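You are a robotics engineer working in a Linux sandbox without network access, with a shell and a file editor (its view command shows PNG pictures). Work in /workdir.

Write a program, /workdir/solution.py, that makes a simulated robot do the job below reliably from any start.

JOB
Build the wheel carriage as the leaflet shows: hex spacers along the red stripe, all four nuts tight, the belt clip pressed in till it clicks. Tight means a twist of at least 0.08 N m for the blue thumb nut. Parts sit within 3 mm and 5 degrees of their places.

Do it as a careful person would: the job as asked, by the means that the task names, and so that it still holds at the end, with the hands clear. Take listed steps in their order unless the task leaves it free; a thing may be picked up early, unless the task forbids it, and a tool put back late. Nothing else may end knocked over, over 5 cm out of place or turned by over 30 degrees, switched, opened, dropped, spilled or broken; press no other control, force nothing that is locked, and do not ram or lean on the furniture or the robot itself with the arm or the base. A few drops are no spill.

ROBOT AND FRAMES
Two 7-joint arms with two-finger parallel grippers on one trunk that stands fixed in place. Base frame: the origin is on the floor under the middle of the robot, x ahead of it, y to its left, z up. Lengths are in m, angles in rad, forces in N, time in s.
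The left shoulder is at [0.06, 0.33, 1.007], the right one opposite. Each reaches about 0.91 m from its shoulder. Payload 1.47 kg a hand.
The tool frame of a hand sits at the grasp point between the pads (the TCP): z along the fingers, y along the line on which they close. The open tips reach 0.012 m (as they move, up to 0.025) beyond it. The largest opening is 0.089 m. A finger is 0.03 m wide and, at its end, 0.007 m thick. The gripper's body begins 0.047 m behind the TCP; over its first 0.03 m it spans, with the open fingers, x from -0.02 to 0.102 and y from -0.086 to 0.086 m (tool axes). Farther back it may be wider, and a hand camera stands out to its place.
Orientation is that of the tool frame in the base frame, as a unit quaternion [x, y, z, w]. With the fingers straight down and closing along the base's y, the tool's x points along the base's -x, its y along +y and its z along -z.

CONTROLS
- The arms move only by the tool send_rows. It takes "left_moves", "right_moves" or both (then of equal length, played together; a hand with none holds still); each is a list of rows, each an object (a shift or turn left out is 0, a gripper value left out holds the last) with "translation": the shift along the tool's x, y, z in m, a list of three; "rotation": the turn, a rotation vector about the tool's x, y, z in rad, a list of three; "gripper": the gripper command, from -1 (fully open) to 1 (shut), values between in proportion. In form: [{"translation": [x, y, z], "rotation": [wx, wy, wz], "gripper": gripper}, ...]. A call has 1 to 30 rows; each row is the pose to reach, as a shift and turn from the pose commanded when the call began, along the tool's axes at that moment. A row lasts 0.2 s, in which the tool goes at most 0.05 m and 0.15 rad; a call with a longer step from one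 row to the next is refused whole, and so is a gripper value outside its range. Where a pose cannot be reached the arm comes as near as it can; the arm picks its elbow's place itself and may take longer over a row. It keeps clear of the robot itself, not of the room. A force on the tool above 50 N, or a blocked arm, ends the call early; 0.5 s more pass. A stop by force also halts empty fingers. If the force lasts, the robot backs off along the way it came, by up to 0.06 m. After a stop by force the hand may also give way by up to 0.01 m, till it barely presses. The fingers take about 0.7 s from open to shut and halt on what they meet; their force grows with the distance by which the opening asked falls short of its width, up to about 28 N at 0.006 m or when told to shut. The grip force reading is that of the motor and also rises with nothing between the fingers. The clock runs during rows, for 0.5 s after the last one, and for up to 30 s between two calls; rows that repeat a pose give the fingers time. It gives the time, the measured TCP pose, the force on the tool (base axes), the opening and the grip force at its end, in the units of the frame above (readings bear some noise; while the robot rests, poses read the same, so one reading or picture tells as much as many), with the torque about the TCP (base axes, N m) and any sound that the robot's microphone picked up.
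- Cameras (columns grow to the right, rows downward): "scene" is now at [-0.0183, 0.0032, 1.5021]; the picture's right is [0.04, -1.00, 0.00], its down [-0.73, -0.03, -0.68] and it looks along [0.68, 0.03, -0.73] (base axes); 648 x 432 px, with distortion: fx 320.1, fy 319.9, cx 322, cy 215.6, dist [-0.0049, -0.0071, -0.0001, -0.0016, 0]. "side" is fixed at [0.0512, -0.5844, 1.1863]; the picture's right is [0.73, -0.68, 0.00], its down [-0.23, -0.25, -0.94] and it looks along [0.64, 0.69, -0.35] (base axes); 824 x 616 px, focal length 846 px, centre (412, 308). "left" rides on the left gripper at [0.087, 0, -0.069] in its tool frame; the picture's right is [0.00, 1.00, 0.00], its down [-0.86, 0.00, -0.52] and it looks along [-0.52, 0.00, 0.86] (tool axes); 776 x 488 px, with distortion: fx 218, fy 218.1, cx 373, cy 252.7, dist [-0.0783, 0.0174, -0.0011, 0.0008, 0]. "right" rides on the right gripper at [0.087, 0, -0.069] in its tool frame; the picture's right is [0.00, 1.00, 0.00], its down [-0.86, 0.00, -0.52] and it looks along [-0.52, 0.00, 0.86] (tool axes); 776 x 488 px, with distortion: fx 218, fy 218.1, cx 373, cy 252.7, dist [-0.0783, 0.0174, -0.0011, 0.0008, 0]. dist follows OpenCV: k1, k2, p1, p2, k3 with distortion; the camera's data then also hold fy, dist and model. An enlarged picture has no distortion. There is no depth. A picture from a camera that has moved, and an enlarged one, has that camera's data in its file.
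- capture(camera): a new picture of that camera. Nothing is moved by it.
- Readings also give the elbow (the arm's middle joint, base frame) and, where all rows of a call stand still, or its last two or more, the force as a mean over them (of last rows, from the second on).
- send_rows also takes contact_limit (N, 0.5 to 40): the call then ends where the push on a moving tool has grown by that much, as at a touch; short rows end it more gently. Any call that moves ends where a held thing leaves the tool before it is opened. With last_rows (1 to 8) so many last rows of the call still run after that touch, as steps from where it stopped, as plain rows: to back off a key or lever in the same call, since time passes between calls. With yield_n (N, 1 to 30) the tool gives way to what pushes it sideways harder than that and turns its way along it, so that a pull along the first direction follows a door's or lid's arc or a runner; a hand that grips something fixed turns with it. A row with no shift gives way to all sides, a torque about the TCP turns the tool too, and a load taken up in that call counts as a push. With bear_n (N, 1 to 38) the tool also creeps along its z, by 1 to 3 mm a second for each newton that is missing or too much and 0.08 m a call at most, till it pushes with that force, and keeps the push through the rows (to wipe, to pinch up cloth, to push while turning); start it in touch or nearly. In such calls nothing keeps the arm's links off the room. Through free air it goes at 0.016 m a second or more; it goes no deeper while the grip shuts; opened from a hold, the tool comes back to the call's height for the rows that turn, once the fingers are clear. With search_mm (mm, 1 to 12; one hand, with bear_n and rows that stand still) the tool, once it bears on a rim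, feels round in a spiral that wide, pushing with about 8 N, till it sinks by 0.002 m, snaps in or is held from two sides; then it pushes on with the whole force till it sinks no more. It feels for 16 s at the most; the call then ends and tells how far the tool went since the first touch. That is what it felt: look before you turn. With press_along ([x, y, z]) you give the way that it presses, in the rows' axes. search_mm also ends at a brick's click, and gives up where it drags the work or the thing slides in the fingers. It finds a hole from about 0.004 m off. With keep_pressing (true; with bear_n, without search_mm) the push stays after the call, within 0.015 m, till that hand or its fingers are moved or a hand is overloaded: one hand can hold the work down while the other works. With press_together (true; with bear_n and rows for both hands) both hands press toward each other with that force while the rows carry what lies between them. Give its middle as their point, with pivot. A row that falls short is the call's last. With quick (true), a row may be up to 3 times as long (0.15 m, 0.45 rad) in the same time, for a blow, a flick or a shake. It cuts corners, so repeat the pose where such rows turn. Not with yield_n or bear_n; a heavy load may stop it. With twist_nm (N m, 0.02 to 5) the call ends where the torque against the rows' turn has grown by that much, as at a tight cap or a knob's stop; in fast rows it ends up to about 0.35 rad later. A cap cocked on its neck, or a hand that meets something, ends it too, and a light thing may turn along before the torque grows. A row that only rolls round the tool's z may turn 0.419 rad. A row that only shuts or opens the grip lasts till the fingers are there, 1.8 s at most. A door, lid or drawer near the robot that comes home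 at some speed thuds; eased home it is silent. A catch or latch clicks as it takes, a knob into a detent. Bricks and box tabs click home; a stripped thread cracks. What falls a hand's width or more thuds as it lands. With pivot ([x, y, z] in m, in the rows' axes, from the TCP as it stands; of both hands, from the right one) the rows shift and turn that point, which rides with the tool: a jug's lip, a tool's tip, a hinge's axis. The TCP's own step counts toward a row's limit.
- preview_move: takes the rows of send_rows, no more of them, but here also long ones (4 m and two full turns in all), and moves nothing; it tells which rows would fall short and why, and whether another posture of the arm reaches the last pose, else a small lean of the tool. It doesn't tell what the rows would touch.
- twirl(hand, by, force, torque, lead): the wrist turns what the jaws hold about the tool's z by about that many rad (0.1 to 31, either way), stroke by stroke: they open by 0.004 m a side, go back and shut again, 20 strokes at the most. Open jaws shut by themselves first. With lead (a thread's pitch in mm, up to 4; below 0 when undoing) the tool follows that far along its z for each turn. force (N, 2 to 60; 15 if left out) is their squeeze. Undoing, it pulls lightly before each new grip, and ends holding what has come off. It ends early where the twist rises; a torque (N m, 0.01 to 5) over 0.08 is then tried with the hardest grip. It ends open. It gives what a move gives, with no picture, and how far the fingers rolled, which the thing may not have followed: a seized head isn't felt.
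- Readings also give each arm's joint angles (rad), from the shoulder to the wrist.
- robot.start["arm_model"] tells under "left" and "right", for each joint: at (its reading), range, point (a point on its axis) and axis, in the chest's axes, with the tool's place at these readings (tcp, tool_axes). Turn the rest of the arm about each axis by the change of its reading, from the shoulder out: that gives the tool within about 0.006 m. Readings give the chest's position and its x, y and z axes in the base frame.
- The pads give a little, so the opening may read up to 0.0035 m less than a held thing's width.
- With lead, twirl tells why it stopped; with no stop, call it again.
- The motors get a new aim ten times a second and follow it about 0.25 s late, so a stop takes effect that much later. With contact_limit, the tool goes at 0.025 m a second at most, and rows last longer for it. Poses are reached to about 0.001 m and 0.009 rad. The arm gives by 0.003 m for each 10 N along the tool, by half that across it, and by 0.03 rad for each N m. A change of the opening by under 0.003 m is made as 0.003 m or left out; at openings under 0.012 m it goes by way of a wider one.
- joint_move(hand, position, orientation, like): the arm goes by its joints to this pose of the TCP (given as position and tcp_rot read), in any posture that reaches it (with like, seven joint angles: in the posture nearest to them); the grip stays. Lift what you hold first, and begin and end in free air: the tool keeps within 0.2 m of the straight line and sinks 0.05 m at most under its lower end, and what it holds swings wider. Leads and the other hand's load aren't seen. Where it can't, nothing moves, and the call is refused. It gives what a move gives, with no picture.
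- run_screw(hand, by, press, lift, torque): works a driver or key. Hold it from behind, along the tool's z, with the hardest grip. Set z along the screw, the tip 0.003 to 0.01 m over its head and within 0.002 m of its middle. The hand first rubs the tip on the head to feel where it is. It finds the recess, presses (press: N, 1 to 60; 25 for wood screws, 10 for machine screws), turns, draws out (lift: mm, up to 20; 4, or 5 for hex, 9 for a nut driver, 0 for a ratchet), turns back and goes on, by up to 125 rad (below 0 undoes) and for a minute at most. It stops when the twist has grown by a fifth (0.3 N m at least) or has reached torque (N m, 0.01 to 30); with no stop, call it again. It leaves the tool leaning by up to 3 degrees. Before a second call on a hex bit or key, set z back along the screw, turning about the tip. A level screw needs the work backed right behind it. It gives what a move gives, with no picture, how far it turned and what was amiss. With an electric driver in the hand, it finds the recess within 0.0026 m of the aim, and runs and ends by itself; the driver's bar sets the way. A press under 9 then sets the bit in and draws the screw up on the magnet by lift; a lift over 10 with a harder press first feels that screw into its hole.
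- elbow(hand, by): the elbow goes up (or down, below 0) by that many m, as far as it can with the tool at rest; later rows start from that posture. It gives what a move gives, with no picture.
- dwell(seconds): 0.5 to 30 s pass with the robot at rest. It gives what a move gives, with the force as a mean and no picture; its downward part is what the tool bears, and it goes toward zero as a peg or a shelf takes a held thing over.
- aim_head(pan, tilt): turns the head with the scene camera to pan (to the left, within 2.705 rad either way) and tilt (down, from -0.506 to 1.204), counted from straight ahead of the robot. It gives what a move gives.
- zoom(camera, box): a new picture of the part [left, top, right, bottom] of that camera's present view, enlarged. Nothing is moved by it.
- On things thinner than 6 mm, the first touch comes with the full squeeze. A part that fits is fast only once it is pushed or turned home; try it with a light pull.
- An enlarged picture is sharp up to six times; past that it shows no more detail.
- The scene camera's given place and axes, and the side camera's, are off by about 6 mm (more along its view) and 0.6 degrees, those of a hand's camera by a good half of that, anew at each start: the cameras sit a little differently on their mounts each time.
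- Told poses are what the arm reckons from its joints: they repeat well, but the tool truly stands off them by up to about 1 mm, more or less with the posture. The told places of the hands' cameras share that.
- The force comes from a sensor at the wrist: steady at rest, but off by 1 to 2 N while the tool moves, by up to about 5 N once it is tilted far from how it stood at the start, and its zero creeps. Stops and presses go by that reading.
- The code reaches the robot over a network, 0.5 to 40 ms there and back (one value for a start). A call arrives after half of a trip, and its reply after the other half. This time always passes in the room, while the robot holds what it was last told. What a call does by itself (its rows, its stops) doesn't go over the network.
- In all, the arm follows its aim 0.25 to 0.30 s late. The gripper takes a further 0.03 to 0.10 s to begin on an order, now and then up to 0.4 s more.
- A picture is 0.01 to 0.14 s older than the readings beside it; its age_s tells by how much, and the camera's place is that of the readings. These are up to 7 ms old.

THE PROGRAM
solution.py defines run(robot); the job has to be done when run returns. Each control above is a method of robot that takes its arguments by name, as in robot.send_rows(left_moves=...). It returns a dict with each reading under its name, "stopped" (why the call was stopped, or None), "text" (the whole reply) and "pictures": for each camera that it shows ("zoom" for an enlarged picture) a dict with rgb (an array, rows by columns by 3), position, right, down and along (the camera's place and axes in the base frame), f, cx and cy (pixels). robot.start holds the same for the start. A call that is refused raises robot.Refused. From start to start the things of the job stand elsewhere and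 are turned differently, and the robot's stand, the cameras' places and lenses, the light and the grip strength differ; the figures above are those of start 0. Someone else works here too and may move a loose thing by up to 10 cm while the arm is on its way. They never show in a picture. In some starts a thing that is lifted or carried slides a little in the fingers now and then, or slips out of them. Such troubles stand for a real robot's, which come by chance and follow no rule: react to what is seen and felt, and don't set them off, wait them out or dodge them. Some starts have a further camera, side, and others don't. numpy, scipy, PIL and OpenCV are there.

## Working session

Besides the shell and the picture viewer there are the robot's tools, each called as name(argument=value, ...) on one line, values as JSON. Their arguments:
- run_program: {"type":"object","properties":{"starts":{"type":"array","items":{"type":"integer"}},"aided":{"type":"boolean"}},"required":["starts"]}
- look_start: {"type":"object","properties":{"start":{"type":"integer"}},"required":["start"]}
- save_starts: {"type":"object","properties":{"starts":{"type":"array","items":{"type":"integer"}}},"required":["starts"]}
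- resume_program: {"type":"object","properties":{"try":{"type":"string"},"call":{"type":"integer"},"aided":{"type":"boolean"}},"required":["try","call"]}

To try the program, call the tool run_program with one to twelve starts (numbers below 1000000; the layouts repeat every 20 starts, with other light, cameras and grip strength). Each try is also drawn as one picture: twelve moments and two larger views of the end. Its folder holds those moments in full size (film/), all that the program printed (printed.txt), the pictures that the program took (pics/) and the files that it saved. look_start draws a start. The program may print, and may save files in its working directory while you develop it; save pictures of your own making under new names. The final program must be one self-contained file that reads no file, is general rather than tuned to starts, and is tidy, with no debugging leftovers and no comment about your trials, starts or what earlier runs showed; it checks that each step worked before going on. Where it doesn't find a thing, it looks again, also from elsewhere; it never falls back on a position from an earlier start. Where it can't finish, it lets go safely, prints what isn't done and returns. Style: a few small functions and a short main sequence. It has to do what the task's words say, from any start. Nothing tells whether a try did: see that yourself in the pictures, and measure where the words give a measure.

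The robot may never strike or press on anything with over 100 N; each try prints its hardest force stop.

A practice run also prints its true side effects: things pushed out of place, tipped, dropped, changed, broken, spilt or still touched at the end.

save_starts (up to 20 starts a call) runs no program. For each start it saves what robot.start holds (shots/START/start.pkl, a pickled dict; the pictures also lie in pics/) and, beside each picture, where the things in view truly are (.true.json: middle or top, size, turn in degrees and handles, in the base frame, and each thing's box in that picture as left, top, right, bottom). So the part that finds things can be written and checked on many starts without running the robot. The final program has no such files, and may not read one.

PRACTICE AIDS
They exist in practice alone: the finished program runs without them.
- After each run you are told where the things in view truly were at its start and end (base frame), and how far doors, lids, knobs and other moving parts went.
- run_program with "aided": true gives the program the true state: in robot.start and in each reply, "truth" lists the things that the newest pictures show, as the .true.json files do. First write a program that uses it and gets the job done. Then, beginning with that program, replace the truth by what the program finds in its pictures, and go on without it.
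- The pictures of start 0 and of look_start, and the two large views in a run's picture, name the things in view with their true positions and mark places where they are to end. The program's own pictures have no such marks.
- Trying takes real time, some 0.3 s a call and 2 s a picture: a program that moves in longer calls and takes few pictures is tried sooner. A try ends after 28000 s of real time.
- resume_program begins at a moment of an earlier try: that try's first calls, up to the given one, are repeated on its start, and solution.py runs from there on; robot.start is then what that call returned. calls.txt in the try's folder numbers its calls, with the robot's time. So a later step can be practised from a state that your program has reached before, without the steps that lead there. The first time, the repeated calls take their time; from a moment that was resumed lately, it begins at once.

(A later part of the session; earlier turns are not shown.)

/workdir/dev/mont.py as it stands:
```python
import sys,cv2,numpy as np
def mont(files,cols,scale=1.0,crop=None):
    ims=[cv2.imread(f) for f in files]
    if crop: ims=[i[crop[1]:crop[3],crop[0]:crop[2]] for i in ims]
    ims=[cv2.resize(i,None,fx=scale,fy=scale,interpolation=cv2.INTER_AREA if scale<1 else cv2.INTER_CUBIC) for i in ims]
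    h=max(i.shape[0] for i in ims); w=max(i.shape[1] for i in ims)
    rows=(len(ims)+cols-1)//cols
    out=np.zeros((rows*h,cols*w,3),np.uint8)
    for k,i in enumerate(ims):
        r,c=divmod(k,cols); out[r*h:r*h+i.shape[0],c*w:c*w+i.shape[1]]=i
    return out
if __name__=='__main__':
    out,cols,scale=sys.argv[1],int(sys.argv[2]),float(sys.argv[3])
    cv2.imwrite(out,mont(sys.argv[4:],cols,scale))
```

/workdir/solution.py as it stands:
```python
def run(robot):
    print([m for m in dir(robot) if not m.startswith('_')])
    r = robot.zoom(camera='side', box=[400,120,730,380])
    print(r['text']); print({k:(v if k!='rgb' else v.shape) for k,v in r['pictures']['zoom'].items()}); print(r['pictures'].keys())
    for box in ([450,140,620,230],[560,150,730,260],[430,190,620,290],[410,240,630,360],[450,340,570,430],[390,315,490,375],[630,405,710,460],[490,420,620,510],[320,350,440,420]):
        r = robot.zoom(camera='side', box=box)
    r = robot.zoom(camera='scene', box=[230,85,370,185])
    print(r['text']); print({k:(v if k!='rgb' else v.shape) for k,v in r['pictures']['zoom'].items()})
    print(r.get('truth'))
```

View /workdir/dev/m.png

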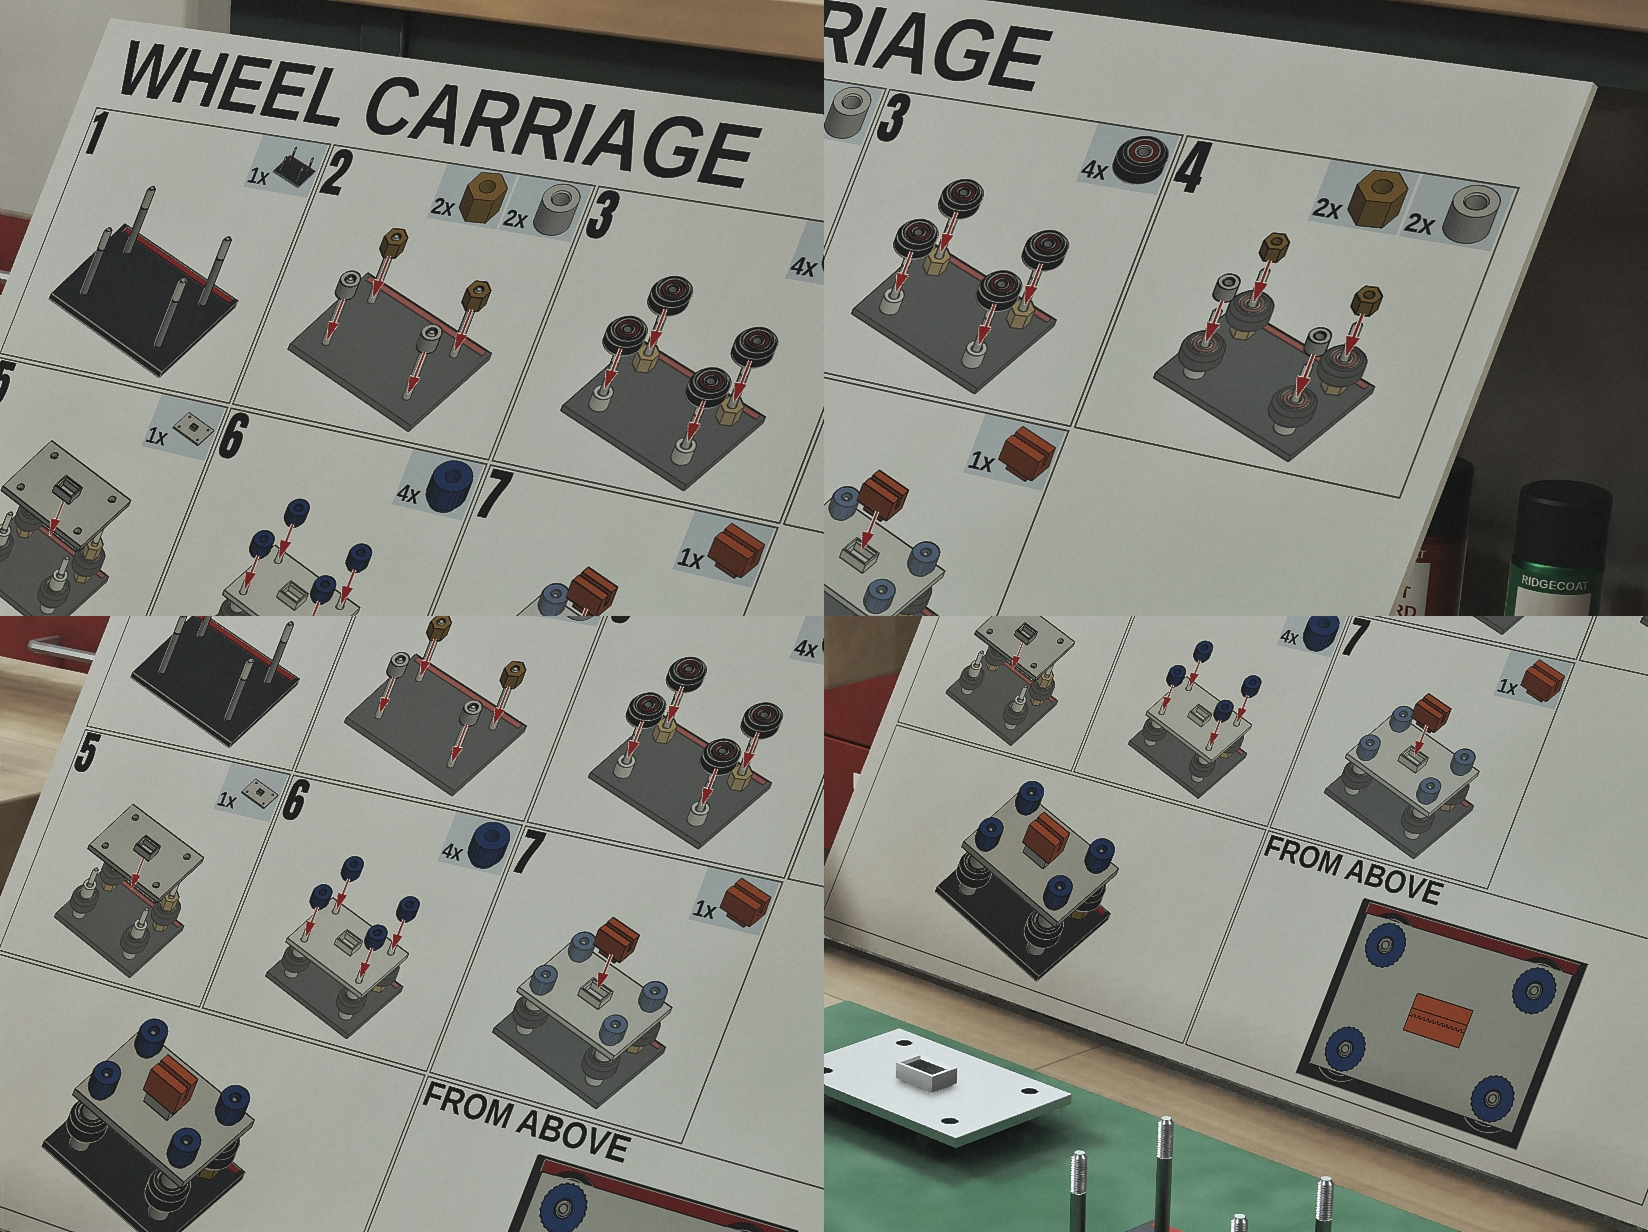

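View /workdir/dev/m2.png

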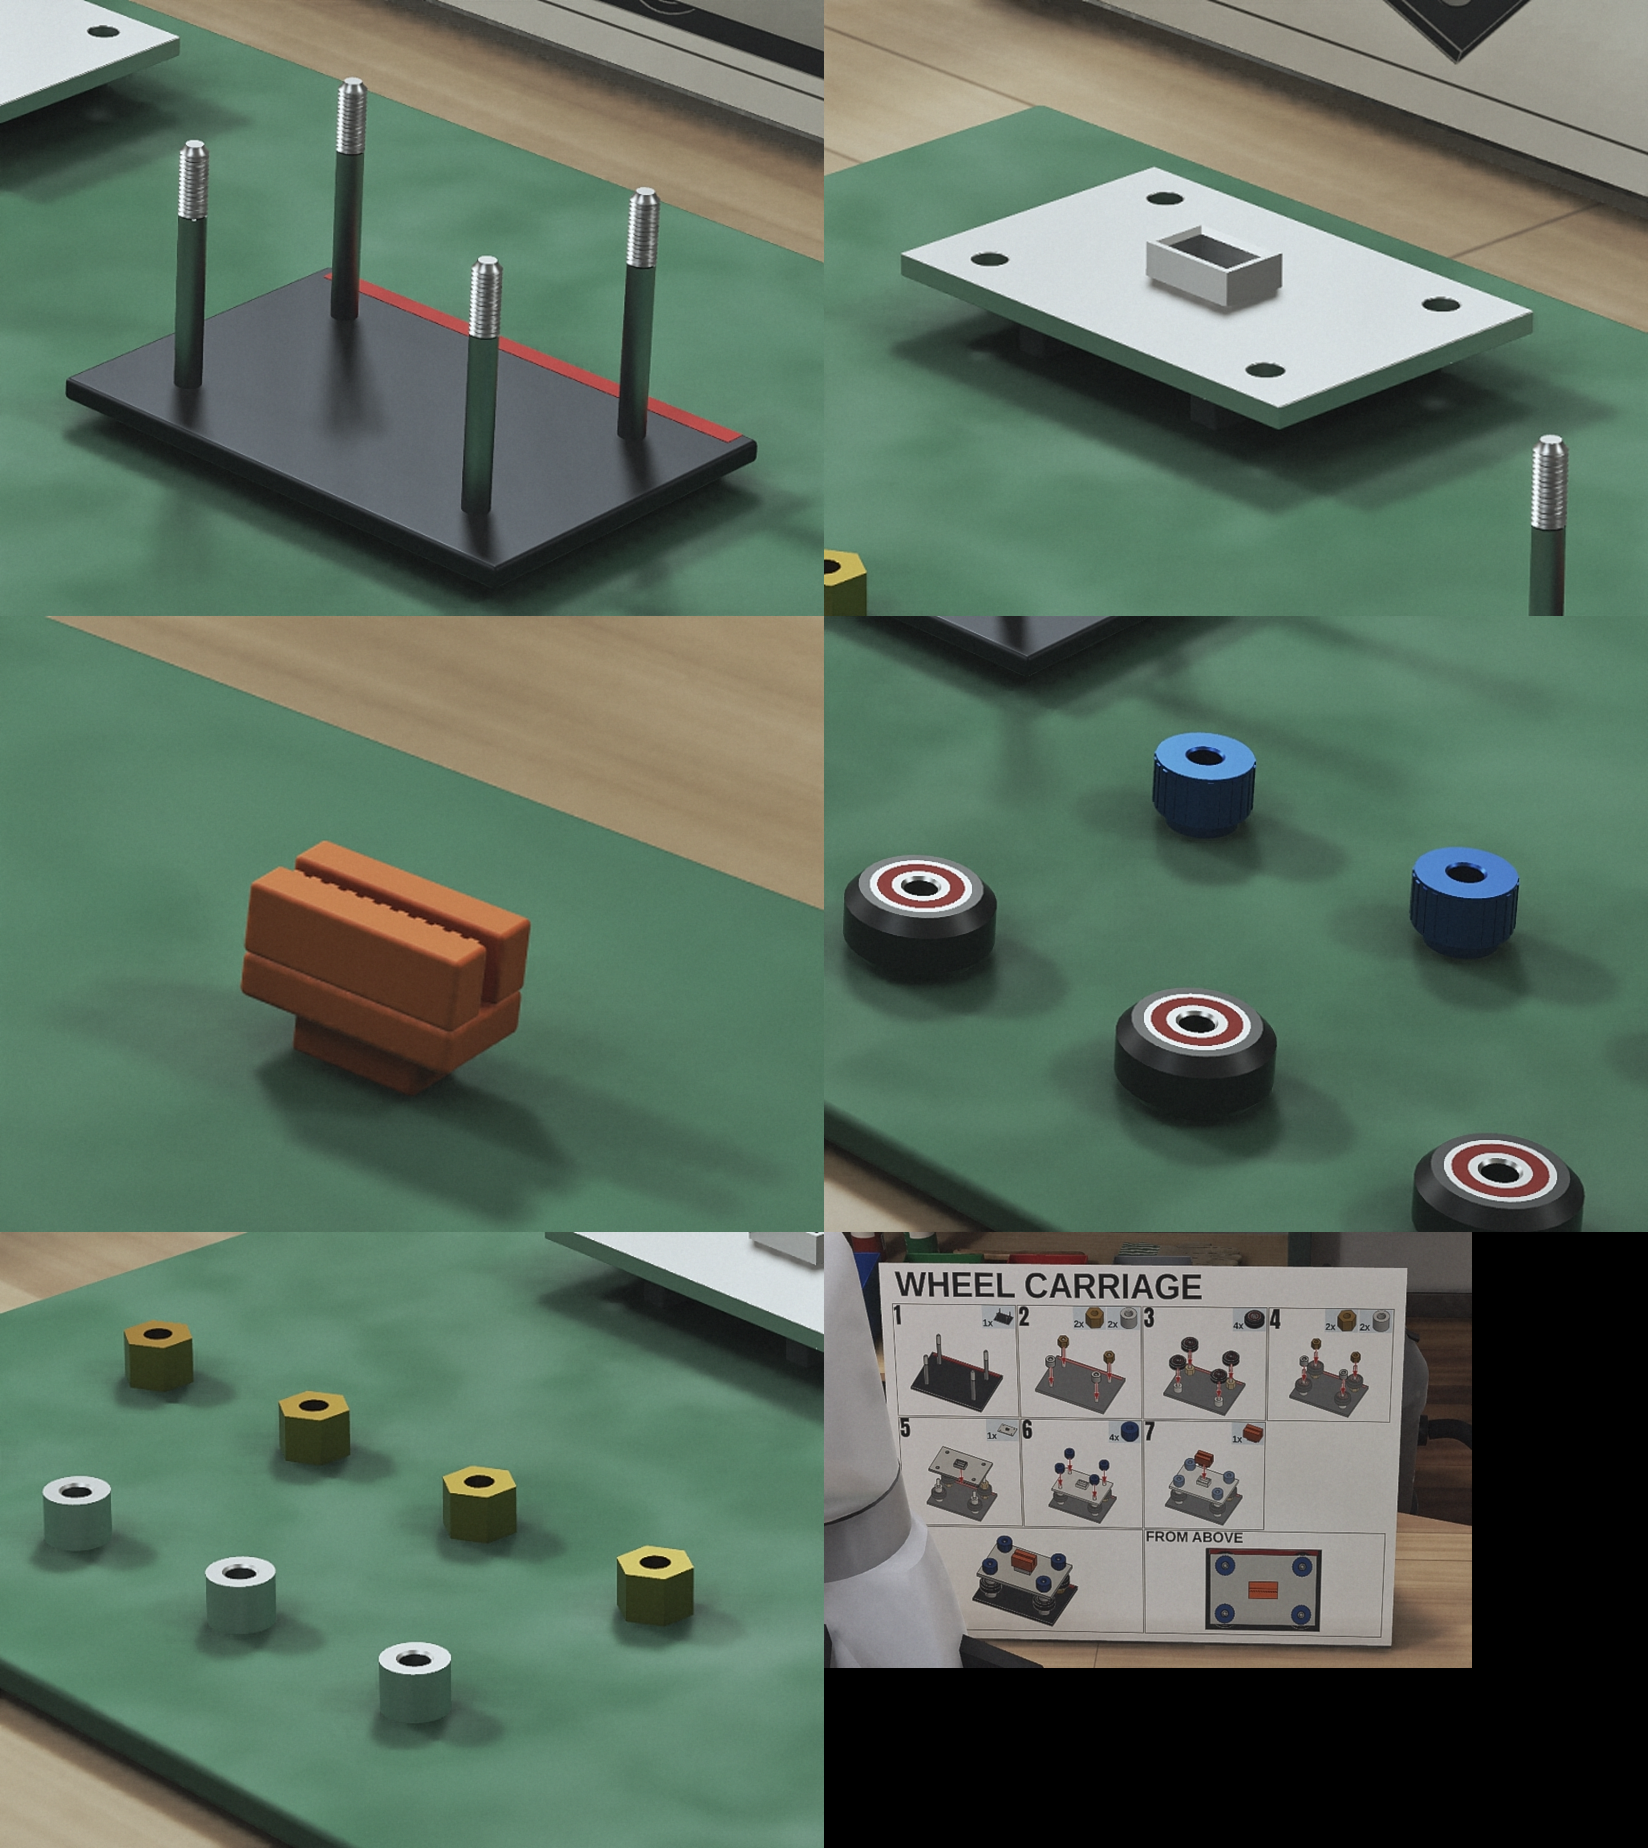

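View /workdir/runs/002_start0/film.png

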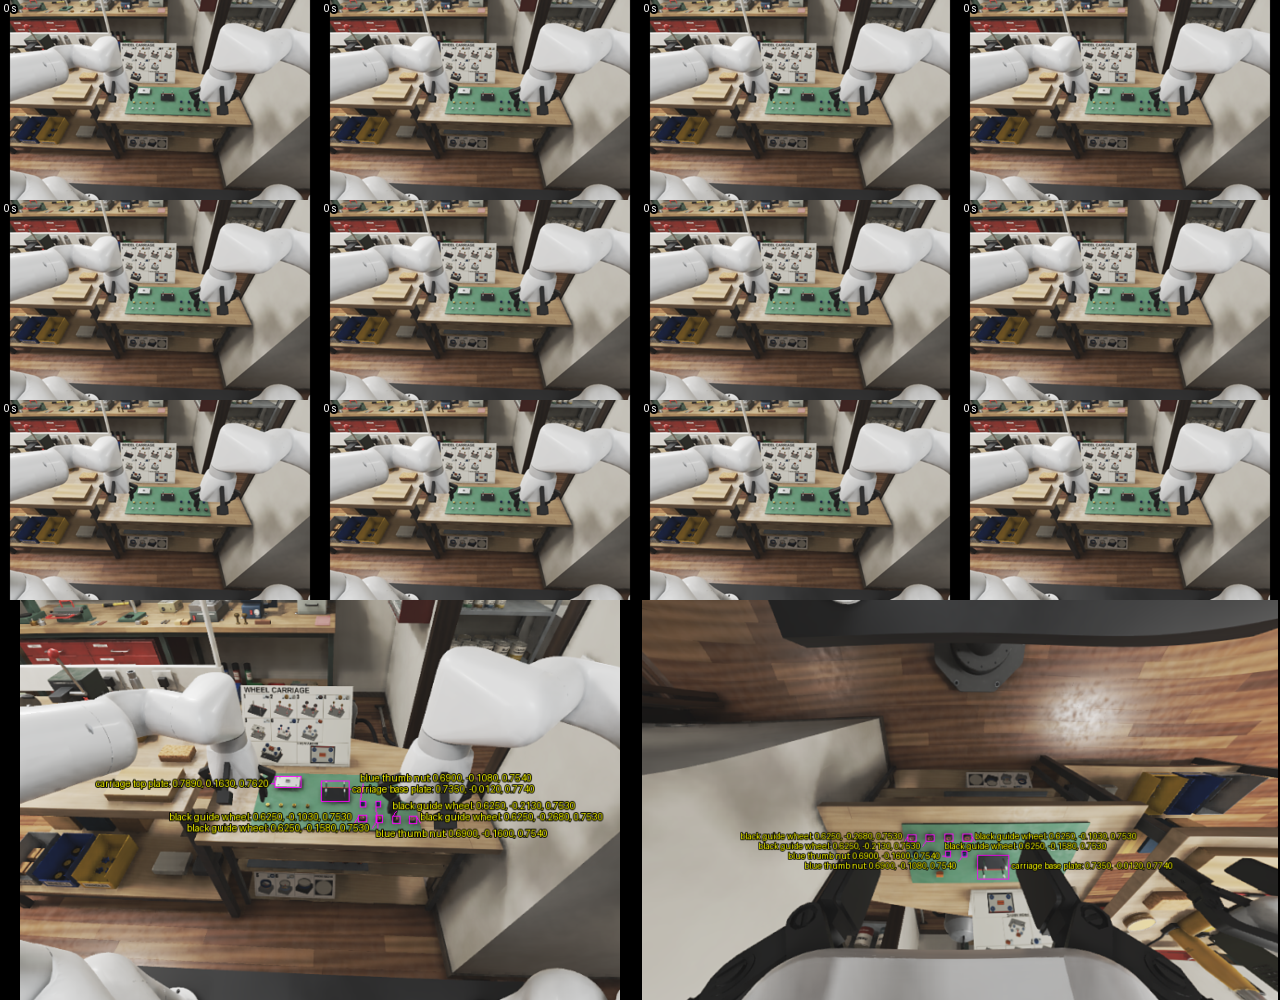

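```bash
cd /workdir; cat > dev/chk.py <<'E'
import pickle,numpy as np
from scipy.spatial.transform import Rotation as R
np.set_printoptions(precision=4,suppress=True)
for s in range(20):
    st=pickle.load(open(f'shots/{s}/start.pkl','rb'))
    for h in ('left','right'):
        p=st['pictures'][h]; Rt=R.from_quat(st[h+'_tcp_rot']).as_matrix()
        print(s,h,Rt.T@(p['position']-st[h+'_position']),Rt.T@p['along'],Rt.T@p['right'],p['f'],p['fy'],p['cx'],p['cy'],p['dist'],p['rgb'].shape)
    p=st['pictures']['scene']; print('   scene',p['f'],p['rgb'].shape, 'side' in st['pictures'])
E
python3 dev/chk.py | head -30
cat > dev/base0.py <<'E'
import time
import numpy as np
from scipy.spatial.transform import Rotation as Rot
np.set_printoptions(precision=4, suppress=True, linewidth=200)
DOWN = np.diag([-1.0, 1.0, -1.0])
def down(yaw=0.0):
    return Rot.from_euler('z', yaw).as_matrix() @ DOWN
class Arm:
    def __init__(s, robot, hand):
        s.robot, s.hand, s.r = robot, hand, robot.start
    @property
    def p(s): return np.array(s.r[s.hand + '_position'])
    @property
    def R(s): return Rot.from_quat(s.r[s.hand + '_tcp_rot']).as_matrix()
    def rows(s, rows, **k):
        t=time.time()
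        s.r = s.robot.send_rows(**{s.hand + '_moves': rows}, **k)
        print('rows', len(rows), k, 'p', s.p, s.r[s.hand+'_tcp_rot'], 'F', s.r[s.hand+'_contact_force'], 'w', s.r[s.hand+'_width'], s.r[s.hand+'_grip_force'], s.r['stopped'], list(s.r['pictures']), 't', s.r['time_s'], 'real %.1f'%(time.time()-t))
        return s.r
    def go(s, p, R=None, g=None, step=0.03, hold=0, **k):
        R = s.R if R is None else R
        d = s.R.T @ (np.asarray(p) - s.p); w = Rot.from_matrix(s.R.T @ R).as_rotvec()
        n = int(max(1, np.ceil(np.linalg.norm(d) / step), np.ceil(np.linalg.norm(w) / 0.12)))
        rows = [dict(translation=list(map(float,d * i / n)), rotation=list(map(float,w * i / n))) for i in list(range(1, n + 1))+[n]*hold]
        if g is not None:
            for r in rows: r['gripper'] = g
        return s.rows(rows, **k)
    def grip(s, g):
        return s.rows([dict(gripper=g)])
def project(pic, p):
    d = np.asarray(p) - pic['position']
    x, y, z = d @ pic['right'], d @ pic['down'], d @ pic['along']
    x, y = x / z, y / z
    if 'dist' in pic:
        k1,k2,p1,p2,k3 = pic['dist']; r2=x*x+y*y; k=1+k1*r2+k2*r2*r2+k3*r2**3
        x,y = x*k+2*p1*x*y+p2*(r2+2*x*x), y*k+p1*(r2+2*y*y)+2*p2*x*y
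    return np.array([pic['f']*x+pic['cx'], pic.get('fy',pic['f'])*y+pic['cy']])
def zoom_at(robot, cam, pic, p, k):
    u,v = project(pic,p); h,w = pic['rgb'].shape[:2]
    t=time.time()
    r = robot.zoom(camera=cam, box=[float(u-w/2/k), float(v-h/2/k), float(u+w/2/k), float(v+h/2/k)])
    print('zoom',cam,u,v,k,r['text'],{a:b for a,b in r['pictures']['zoom'].items() if a in('f','cx','cy')},'real %.1f'%(time.time()-t))
    return r['pictures']['zoom']
E
cat dev/base0.py > solution.py; cat >> solution.py <<'E'
def run(robot):
    L = Arm(robot, 'left')
    side = robot.start['pictures']['side']
    r = L.go([0.68, 0.1, 0.90], down())
    print(r['text'])
    L.go([0.68, 0.1, 0.90], down())
    L.go([0.68, 0.1, 0.90], down())
    r = robot.capture(camera='left'); print(r['text'], r.keys())
    pic = r['pictures']['left']
    zoom_at(robot,'left',pic,[0.68,0.1,0.75],2)
    zoom_at(robot,'side',side,L.p+[0,0,0.03],3)
    for g in (-0.5,0,0.3,0.5,0.6,0.7,0.8,1):
        L.grip(g)
        zoom_at(robot,'side',side,L.p+[0,0,0.01],6)
    pic = robot.capture(camera='left')['pictures']['left']
    zoom_at(robot,'left',pic,L.p+[0,0,-0.02],4)
    L.go([0.74,0.09,0.80],down())
    for g in (1,0.7,0.5,0.3):
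        L.grip(g)
        r=L.go([0.74,0.09,0.75],down(),step=0.002,contact_limit=2.0)
        print(r['text'])
        L.go([0.74,0.09,0.79],down())
E
```

```text
0 left [ 0.0872 -0.0003 -0.0695] [-0.5175  0.0006  0.8557] [ 0.0008  1.     -0.0003] 218.0 218.1 373.0 252.7 [-0.0783  0.0174 -0.0011  0.0008  0.    ] (488, 776, 3)
0 right [ 0.0859 -0.0001 -0.0696] [-0.5178  0.0019  0.8555] [ 0.0014  1.     -0.0013] 218.0 218.1 373.0 252.7 [-0.0783  0.0174 -0.0011  0.0008  0.    ] (488, 776, 3)
   scene 320.1 (432, 648, 3) True
1 left [ 0.0868  0.     -0.0695] [-0.5181  0.0004  0.8554] [ 0.0002  1.     -0.0005] 218.0 218.1 373.0 252.7 [-0.0783  0.0174 -0.0011  0.0008  0.    ] (488, 776, 3)
1 right [ 0.0863 -0.0007 -0.0696] [-0.5176  0.0002  0.8556] [ 0.0002  1.     -0.0001] 218.0 218.1 373.0 252.7 [-0.0783  0.0174 -0.0011  0.0008  0.    ] (488, 776, 3)
   scene 295.5 (432, 648, 3) True
2 left [ 0.0865 -0.0002 -0.0694] [-0.5166  0.0003  0.8563] [ 0.0004  1.     -0.0002] 218.0 218.1 373.0 252.7 [-0.0783  0.0174 -0.0011  0.0008  0.    ] (488, 776, 3)
2 right [ 0.0871  0.0001 -0.067 ] [-0.5169  0.0014  0.856 ] [ 0.0016  1.     -0.0007] 218.0 218.1 373.0 252.7 [-0.0783  0.0174 -0.0011  0.0008  0.    ] (488, 776, 3)
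   scene 311.4 (432, 648, 3) True
3 left [ 0.0868 -0.0004 -0.0694] [-0.5159 -0.0012  0.8566] [-0.0013  1.      0.0006] 218.0 218.1 373.0 252.7 [-0.0783  0.0174 -0.0011  0.0008  0.    ] (488, 776, 3)
3 right [ 0.0864  0.0006 -0.0691] [-0.5164 -0.0017  0.8564] [-0.002   1.      0.0008] 218.0 218.1 373.0 252.7 [-0.0783  0.0174 -0.0011  0.0008  0.    ] (488, 776, 3)
   scene 337.7 (432, 648, 3) True
4 left [ 0.0868 -0.0005 -0.0693] [-0.5183 -0.0006  0.8552] [0.0016 1.     0.0016] 218.0 218.1 373.0 252.7 [-0.0783  0.0174 -0.0011  0.0008  0.    ] (488, 776, 3)
4 right [ 0.0859  0.0004 -0.0696] [-0.5171 -0.0013  0.8559] [0.0012 1.     0.0023] 218.0 218.1 373.0 252.7 [-0.0783  0.0174 -0.0011  0.0008  0.    ] (488, 776, 3)
   scene 275.1 (432, 648, 3) True
5 left [ 0.0861  0.0002 -0.0696] [-0.5164 -0.0005  0.8564] [0.     1.     0.0005] 218.0 218.1 373.0 252.7 [-0.0783  0.0174 -0.0011  0.0008  0.    ] (488, 776, 3)
5 right [ 0.087   0.0001 -0.0692] [-0.5172  0.0008  0.8558] [ 0.0002  1.     -0.0007] 218.0 218.1 373.0 252.7 [-0.0783  0.0174 -0.0011  0.0008  0.    ] (488, 776, 3)
   scene 308.3 (432, 648, 3) True
6 left [ 0.0862  0.0003 -0.0695] [-0.5175  0.0014  0.8558] [ 0.0007  1.     -0.0012] 218.0 218.1 373.0 252.7 [-0.0783  0.0174 -0.0011  0.0008  0.    ] (488, 776, 3)
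6 right [ 0.0874 -0.0002 -0.0697] [-0.5178  0.0007  0.8555] [-0.0009  1.     -0.0014] 218.0 218.1 373.0 252.7 [-0.0783  0.0174 -0.0011  0.0008  0.    ] (488, 776, 3)
   scene 294.1 (432, 648, 3) True
7 left [ 0.0869 -0.0005 -0.0696] [-0.5158  0.0002  0.8567] [ 0.0001  1.     -0.0002] 218.0 218.1 373.0 252.7 [-0.0783  0.0174 -0.0011  0.0008  0.    ] (488, 776, 3)
7 right [ 0.0861  0.0002 -0.0693] [-0.5165 -0.0018  0.8563] [-0.0016  1.      0.0012] 218.0 218.1 373.0 252.7 [-0.0783  0.0174 -0.0011  0.0008  0.    ] (488, 776, 3)
   scene 266.7 (432, 648, 3) True
8 left [ 0.0869  0.0003 -0.0698] [-0.5164  0.0001  0.8564] [-0.0007  1.     -0.0006] 218.0 218.1 373.0 252.7 [-0.0783  0.0174 -0.0011  0.0008  0.    ] (488, 776, 3)
8 right [ 0.0868 -0.0007 -0.0695] [-0.5163  0.0005  0.8564] [ 0.0008  1.     -0.0001] 218.0 218.1 373.0 252.7 [-0.0783  0.0174 -0.0011  0.0008  0.    ] (488, 776, 3)
   scene 262.8 (432, 648, 3) True
9 left [ 0.0871 -0.0004 -0.0693] [-0.5169 -0.0001  0.8561] [-0.0006  1.     -0.0003] 218.0 218.1 373.0 252.7 [-0.0783  0.0174 -0.0011  0.0008  0.    ] (488, 776, 3)
9 right [ 0.0859 -0.0001 -0.0696] [-0.5169  0.0016  0.8561] [ 0.0006  1.     -0.0016] 218.0 218.1 373.0 252.7 [-0.0783  0.0174 -0.0011  0.0008  0.    ] (488, 776, 3)
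   scene 264.4 (432, 648, 3) True
```

run_program(starts=[0], aided=true)

```text
start 0: the program ran to its end; ended at 33 s after 37 calls; force stops 0; side effects: none; picture: runs/003_start0/film.png
truly, at the start (base frame, m): carriage base plate middle [0.735, -0.012, 0.774], turned -90.0 degrees; round spacer middle [0.62, 0.082, 0.752], turned -90.0 degrees; round spacer middle [0.619, 0.174, 0.752], turned -90.0 degrees; black guide wheel middle [0.625, -0.103, 0.753], turned -90.0 degrees; round spacer middle [0.619, 0.128, 0.752], turned -90.0 degrees; round spacer middle [0.619, 0.22, 0.752], turned -90.0 degrees; black guide wheel middle [0.625, -0.158, 0.753], turned -90.0 degrees; brass hex spacer middle [0.675, 0.082, 0.752], turned -90.0 degrees; brass hex spacer middle [0.674, 0.174, 0.752], turned -90.0 degrees; black guide wheel middle [0.625, -0.213, 0.753], turned -90.0 degrees; brass hex spacer middle [0.674, 0.128, 0.752], turned -90.0 degrees; brass hex spacer middle [0.674, 0.22, 0.752], turned -90.0 degrees; black guide wheel middle [0.625, -0.268, 0.753], turned -90.0 degrees; carriage top plate middle [0.789, 0.163, 0.762], turned -90.0 degrees; blue thumb nut middle [0.69, -0.108, 0.754], turned -90.0 degrees; blue thumb nut middle [0.69, -0.16, 0.754], turned -90.0 degrees
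truly, at the end (base frame, m): carriage base plate middle [0.735, -0.012, 0.774], turned -90.0 degrees; round spacer middle [0.62, 0.082, 0.752], turned -90.0 degrees; round spacer middle [0.619, 0.174, 0.752], turned -90.0 degrees; black guide wheel middle [0.625, -0.103, 0.753], turned -90.0 degrees; round spacer middle [0.619, 0.128, 0.752], turned -90.0 degrees; round spacer middle [0.619, 0.22, 0.752], turned -90.0 degrees; black guide wheel middle [0.625, -0.158, 0.753], turned -90.0 degrees; brass hex spacer middle [0.675, 0.082, 0.752], turned -90.0 degrees; brass hex spacer middle [0.674, 0.174, 0.752], turned -90.0 degrees; black guide wheel middle [0.625, -0.213, 0.753], turned -90.0 degrees; brass hex spacer middle [0.674, 0.128, 0.752], turned -90.0 degrees; brass hex spacer middle [0.674, 0.22, 0.752], turned -90.0 degrees; black guide wheel middle [0.625, -0.268, 0.753], turned -90.0 degrees; carriage top plate middle [0.789, 0.163, 0.762], turned -90.0 degrees; blue thumb nut middle [0.69, -0.108, 0.754], turned -90.0 degrees; blue thumb nut middle [0.69, -0.16, 0.754], turned -90.0 degrees
: [0.0, 1.0, 0.0, 0.0]
left_contact_force: [0.2, 0.2, 0.7]
left_torque: [-0.02, 0.09, 0.01]
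left_width: 0.0221
left_grip_force: 0.1
left_joint angles: [0.386, 1.253, -0.14, 0.628, 0.14, 1.267, -2.843]
left_elbow: [0.3362, 0.2261, 1.049]
right_position: [0.3582, -0.1582, 1.0924]
right_tcp_rot: [0.0, 1.0, 0.0, -0.001]
right_contact_force: [-0.2, -0.1, -0.1]
right_torque: [0.02, -0.03, 0.01]
right_width: 0.0888
right_grip_force: 0.0
right_joint angles: [1.117, -0.51, -0.442, 2.105, -0.209, 1.508, -2.402]
right_elbow: [0.0361, -0.431, 1.2858]
left joints allow a turn about the tool's z of: [0.175, -5.934]
chest position: [0.0001, -0.0, 1.0069]
chest axes: [[1.0, 0.0, 0.0], [0.0, 1.0, 0.0], [0.0, 0.0, 1.0]]
head pan, tilt: [0.038, 0.819]
stopped in row 11 (left hand): the force on the tool changed by as much as was asked; the commanded pose now lies on the row's line, as far along as the tool got
rows 1 {} p [0.7398 0.09   0.7895] [0.0, 1.0, 0.0, 0.0] F [0.5, 0.0, -0.1] w 0.0221 0.0 None [] t 28.8 real 1.0
rows 1 {} p [0.74   0.0899 0.7902] [0.0, 1.0, 0.0, 0.0] F [0.4, 0.1, 0.2] w 0.0307 0.0 None [] t 29.7 real 0.6
rows 21 {'contact_limit': 2.0} p [0.7396 0.0897 0.7731] [0.0, 1.0, 0.0, 0.0] F [-0.2, 0.5, 0.9] w 0.0307 0.2 stopped in row 11 (left hand): the force on the tool changed by as much as was asked; the commanded pose now lies on the row's line, as far along as the tool got [] t 32.5 real 3.9
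time_s: 32.5
left_position: [0.7396, 0.0897, 0.7731]
left_tcp_rot: [0.0, 1.0, 0.0, 0.0]
left_contact_force: [-0.2, 0.5, 0.9]
left_torque: [-0.03, 0.06, 0.0]
left_width: 0.0307
left_grip_force: 0.2
left_joint angles: [0.382, 1.258, -0.133, 0.616, 0.133, 1.272, -2.84]
left_elbow: [0.336, 0.226, 1.0469]
right_position: [0.3581, -0.1583, 1.0924]
right_tcp_rot: [0.0, 1.0, -0.001, -0.001]
right_contact_force: [-0.3, -0.1, 0.0]
right_torque: [0.01, -0.04, 0.0]
right_width: 0.0888
right_grip_force: 0.0
right_joint angles: [1.117, -0.51, -0.442, 2.105, -0.209, 1.508, -2.402]
right_elbow: [0.0361, -0.431, 1.2858]
left joints allow a turn about the tool's z of: [0.175, -5.934]
chest position: [0.0001, -0.0, 1.0069]
chest axes: [[1.0, 0.0, 0.0], [0.0, 1.0, 0.0], [0.0, 0.0, 1.0]]
head pan, tilt: [0.038, 0.819]
stopped in row 11 (left hand): the force on the tool changed by as much as was asked; the commanded pose now lies on the row's line, as far along as the tool got
rows 1 {} p [0.7402 0.0898 0.7894] [0.0, 1.0, 0.0, 0.0] F [0.0, 0.1, 0.5] w 0.0307 0.1 None [] t 33.4 real 1.3
```

```bash
cd /workdir; grep -E '^(rows|zoom|dict)' runs/003_start0/printed.txt | cut -c1-220; sed -n 2,28p runs/003_start0/printed.txt; ls runs/003_start0/pics | grep png; P=runs/003_start0/pics; python3 dev/mont.py dev/m.png 4 0.6 $(ls $P/*.png | tail -n +5)
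```

```text
rows 9 {} p [0.68   0.0999 0.8998] [0.0, 1.0, 0.001, -0.001] F [0.2, 0.1, 0.3] w 0.0888 0.0 None [] t 2.4 real 1.5
rows 1 {} p [0.6795 0.1    0.9006] [0.0, 1.0, 0.0, 0.0] F [0.0, 0.0, 0.0] w 0.0888 0.0 None [] t 3.1 real 0.5
rows 1 {} p [0.6805 0.1002 0.8993] [0.0, 1.0, 0.0, 0.0] F [0.0, 0.1, 0.2] w 0.0888 0.0 None [] t 3.9 real 0.5
zoom left 372.8125470255821 216.172363424605 2 1.84 times; it has an f, cx and cy of its own {'f': 402.1, 'cx': 389.6, 'cy': 317.2} real 0.4
zoom side 409.47015171347243 237.51633386741307 3 3.00 times; it has an f, cx and cy of its own {'f': 2537.8, 'cx': 419.6, 'cy': 519.4} real 0.5
rows 1 {} p [0.6805 0.1002 0.8998] [0.0, 1.0, 0.0, 0.0] F [0.1, 0.0, 0.0] w 0.0669 0.0 None [] t 4.9 real 0.6
zoom side 409.48775680294295 254.0008128066796 6 6.00 times; it has an f, cx and cy of its own {'f': 5074.9, 'cx': 427.0, 'cy': 631.8} real 0.4
rows 1 {} p [0.6805 0.1002 0.8997] [0.0, 1.0, 0.0, 0.0] F [0.1, -0.2, -0.1] w 0.0448 0.1 None [] t 6.0 real 0.7
zoom side 409.4878464539822 254.0847573200001 6 6.00 times; it has an f, cx and cy of its own {'f': 5074.9, 'cx': 427.0, 'cy': 631.2} real 0.6
rows 1 {} p [0.6805 0.1002 0.8998] [0.0, 1.0, 0.0, 0.0] F [0.1, -0.2, -0.2] w 0.0307 0.0 None [] t 7.0 real 0.6
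zoom side 409.48775680294295 254.0008128066796 6 6.00 times; it has an f, cx and cy of its own {'f': 5074.9, 'cx': 427.0, 'cy': 631.8} real 0.4
rows 1 {} p [0.6805 0.1002 0.8998] [0.0, 1.0, 0.0, 0.0] F [0.0, -0.2, -0.1] w 0.0221 0.0 None [] t 8.0 real 0.6
zoom side 409.48775680294295 254.0008128066796 6 6.00 times; it has an f, cx and cy of its own {'f': 5074.9, 'cx': 427.0, 'cy': 631.8} real 0.4
rows 1 {} p [0.6805 0.1002 0.8998] [0.0, 1.0, 0.0, 0.0] F [0.1, 0.0, 0.0] w 0.0179 0.0 None [] t 8.7 real 0.5
zoom side 409.48775680294295 254.0008128066796 6 6.00 times; it has an f, cx and cy of its own {'f': 5074.9, 'cx': 427.0, 'cy': 631.8} real 0.4
rows 1 {} p [0.6805 0.1002 0.8997] [0.0, 1.0, 0.0, 0.0] F [0.2, -0.1, 0.0] w 0.0128 0.1 None [] t 9.7 real 0.6
zoom side 409.4878464539822 254.0847573200001 6 6.00 times; it has an f, cx and cy of its own {'f': 5074.9, 'cx': 427.0, 'cy': 631.2} real 0.4
rows 1 {} p [0.6805 0.1002 0.8997] [0.0, 1.0, 0.0, 0.0] F [0.0, 0.0, 0.1] w 0.008 0.1 None [] t 10.7 real 0.6
zoom side 409.4878464539822 254.0847573200001 6 6.00 times; it has an f, cx and cy of its own {'f': 5074.9, 'cx': 427.0, 'cy': 631.2} real 0.4
rows 1 {} p [0.6805 0.1002 0.8998] [0.0, 1.0, 0.0, 0.0] F [0.2, -0.1, 0.0] w 0.0 22.6 None [] t 11.6 real 0.6
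zoom side 409.48775680294295 254.0008128066796 6 6.00 times; it has an f, cx and cy of its own {'f': 5074.9, 'cx': 427.0, 'cy': 631.8} real 0.6
zoom left 373.19464484759794 303.79503915472543 4 3.86 times; it has an f, cx and cy of its own {'f': 840.6, 'cx': 387.9, 'cy': 38.3} real 0.4
rows 4 {} p [0.741  0.0897 0.801 ] [0.0, 1.0, 0.0, 0.0] F [0.3, -0.1, 0.0] w 0.0 23.1 None [] t 13.8 real 1.6
rows 1 {} p [0.7397 0.0896 0.8006] [0.0, 1.0, 0.0, 0.0] F [0.2, 0.0, 0.4] w 0.0 22.7 None [] t 15.3 real 1.1
rows 26 {'contact_limit': 2.0} p [0.7408 0.0896 0.7724] [0.0, 1.0, 0.0, 0.0] F [0.0, 0.0, 0.9] w 0.0 22.0 stopped in row 16 (left hand): the force on the tool changed by as much as was asked; the commanded pose now lies 
rows 1 {} p [0.7385 0.0899 0.7881] [0.0, 1.0, 0.001, -0.002] F [0.2, 0.1, -0.7] w 0.0 22.5 None [] t 19.8 real 1.4
rows 1 {} p [0.7397 0.0901 0.7901] [0.0, 1.0, 0.0, 0.0] F [0.2, 0.0, 0.1] w 0.0128 0.0 None [] t 20.8 real 0.6
rows 21 {'contact_limit': 2.0} p [0.7398 0.0899 0.7735] [0.0, 1.0, 0.0, 0.0] F [-0.1, 0.1, 1.0] w 0.0128 0.1 stopped in row 11 (left hand): the force on the tool changed by as much as was asked; the commanded pose now li
rows 1 {} p [0.7397 0.0905 0.7902] [0.0, 1.0, 0.0, 0.0] F [0.2, -0.1, 0.6] w 0.0128 0.1 None [] t 24.5 real 1.6
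rows 1 {} p [0.7397 0.0905 0.7896] [0.0, 1.0, 0.0, 0.0] F [0.4, 0.0, 0.0] w 0.0221 0.0 None [] t 25.4 real 0.8
rows 20 {'contact_limit': 2.0} p [0.7395 0.0904 0.7732] [0.0, 1.0, 0.0, 0.0] F [0.2, 0.2, 0.7] w 0.0221 0.1 stopped in row 11 (left hand): the force on the tool changed by as much as was asked; the commanded pose now lie
rows 1 {} p [0.7398 0.09   0.7895] [0.0, 1.0, 0.0, 0.0] F [0.5, 0.0, -0.1] w 0.0221 0.0 None [] t 28.8 real 1.0
rows 1 {} p [0.74   0.0899 0.7902] [0.0, 1.0, 0.0, 0.0] F [0.4, 0.1, 0.2] w 0.0307 0.0 None [] t 29.7 real 0.6
rows 21 {'contact_limit': 2.0} p [0.7396 0.0897 0.7731] [0.0, 1.0, 0.0, 0.0] F [-0.2, 0.5, 0.9] w 0.0307 0.2 stopped in row 11 (left hand): the force on the tool changed by as much as was asked; the commanded pose now li
rows 1 {} p [0.7402 0.0898 0.7894] [0.0, 1.0, 0.0, 0.0] F [0.0, 0.1, 0.5] w 0.0307 0.1 None [] t 33.4 real 1.3
time_s: 2.4
left_position: [0.68, 0.0999, 0.8998]
left_tcp_rot: [0.0, 1.0, 0.001, -0.001]
left_contact_force: [0.2, 0.1, 0.3]
left_torque: [-0.03, 0.02, 0.0]
left_width: 0.0888
left_grip_force: 0.0
left_joint angles: [0.489, 0.754, -0.215, 1.164, 0.154, 1.241, -2.862]
left_elbow: [0.2747, 0.228, 1.186]
right_position: [0.358, -0.1583, 1.0924]
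right_tcp_rot: [0.0, 1.0, 0.0, -0.001]
right_contact_force: [-0.1, 0.1, 0.2]
right_torque: [-0.02, -0.01, 0.0]
right_width: 0.0888
right_grip_force: 0.1
right_joint angles: [1.117, -0.511, -0.442, 2.107, -0.211, 1.508, -2.402]
right_elbow: [0.0361, -0.431, 1.2858]
left joints allow a turn about the tool's z of: [0.175, -6.283]
chest position: [0.0001, -0.0, 1.0069]
chest axes: [[1.0, 0.0, 0.0], [0.0, 1.0, 0.0], [0.0, 0.0, 1.0]]
head pan, tilt: [0.038, 0.819]
rows 1 {} p [0.6795 0.1    0.9006] [0.0, 1.0, 0.0, 0.0] F [0.0, 0.0, 0.0] w 0.0888 0.0 None [] t 3.1 real 0.5
rows 1 {} p [0.6805 0.1002 0.8993] [0.0, 1.0, 0.0, 0.0] F [0.0, 0.1, 0.2] w 0.0888 0.0 None [] t 3.9 real 0.5
taken dict_keys(['stopped', 'text', 'taken', 'truth', 'pictures'])
zoom left 372.8125470255821 216.172363424605 2 1.84 times; it has an f, cx and cy of its own {'f': 402.1, 'cx': 389.6, 'cy': 317.2} real 0.4
zoom side 409.47015171347243 237.51633386741307 3 3.00 times; it has an f, cx and cy of its own {'f': 2537.8, 'cx': 419.6, 'cy': 519.4} real 0.5
rows 1 {} p [0.6805 0.1002 0.8998] [0.0, 1.0, 0.0, 0.0] F [0.1, 0.0, 0.0] w 0.0669 0.0 None [] t 4.9 real 0.6
000_left.png
000_right.png
000_scene.png
000_side.png
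004_left.png
005_zoom.png
006_zoom.png
008_zoom.png
011_zoom.png
013_zoom.png
015_zoom.png
017_zoom.png
019_zoom.png
021_zoom.png
024_zoom.png
025_left.png
026_zoom.png
```

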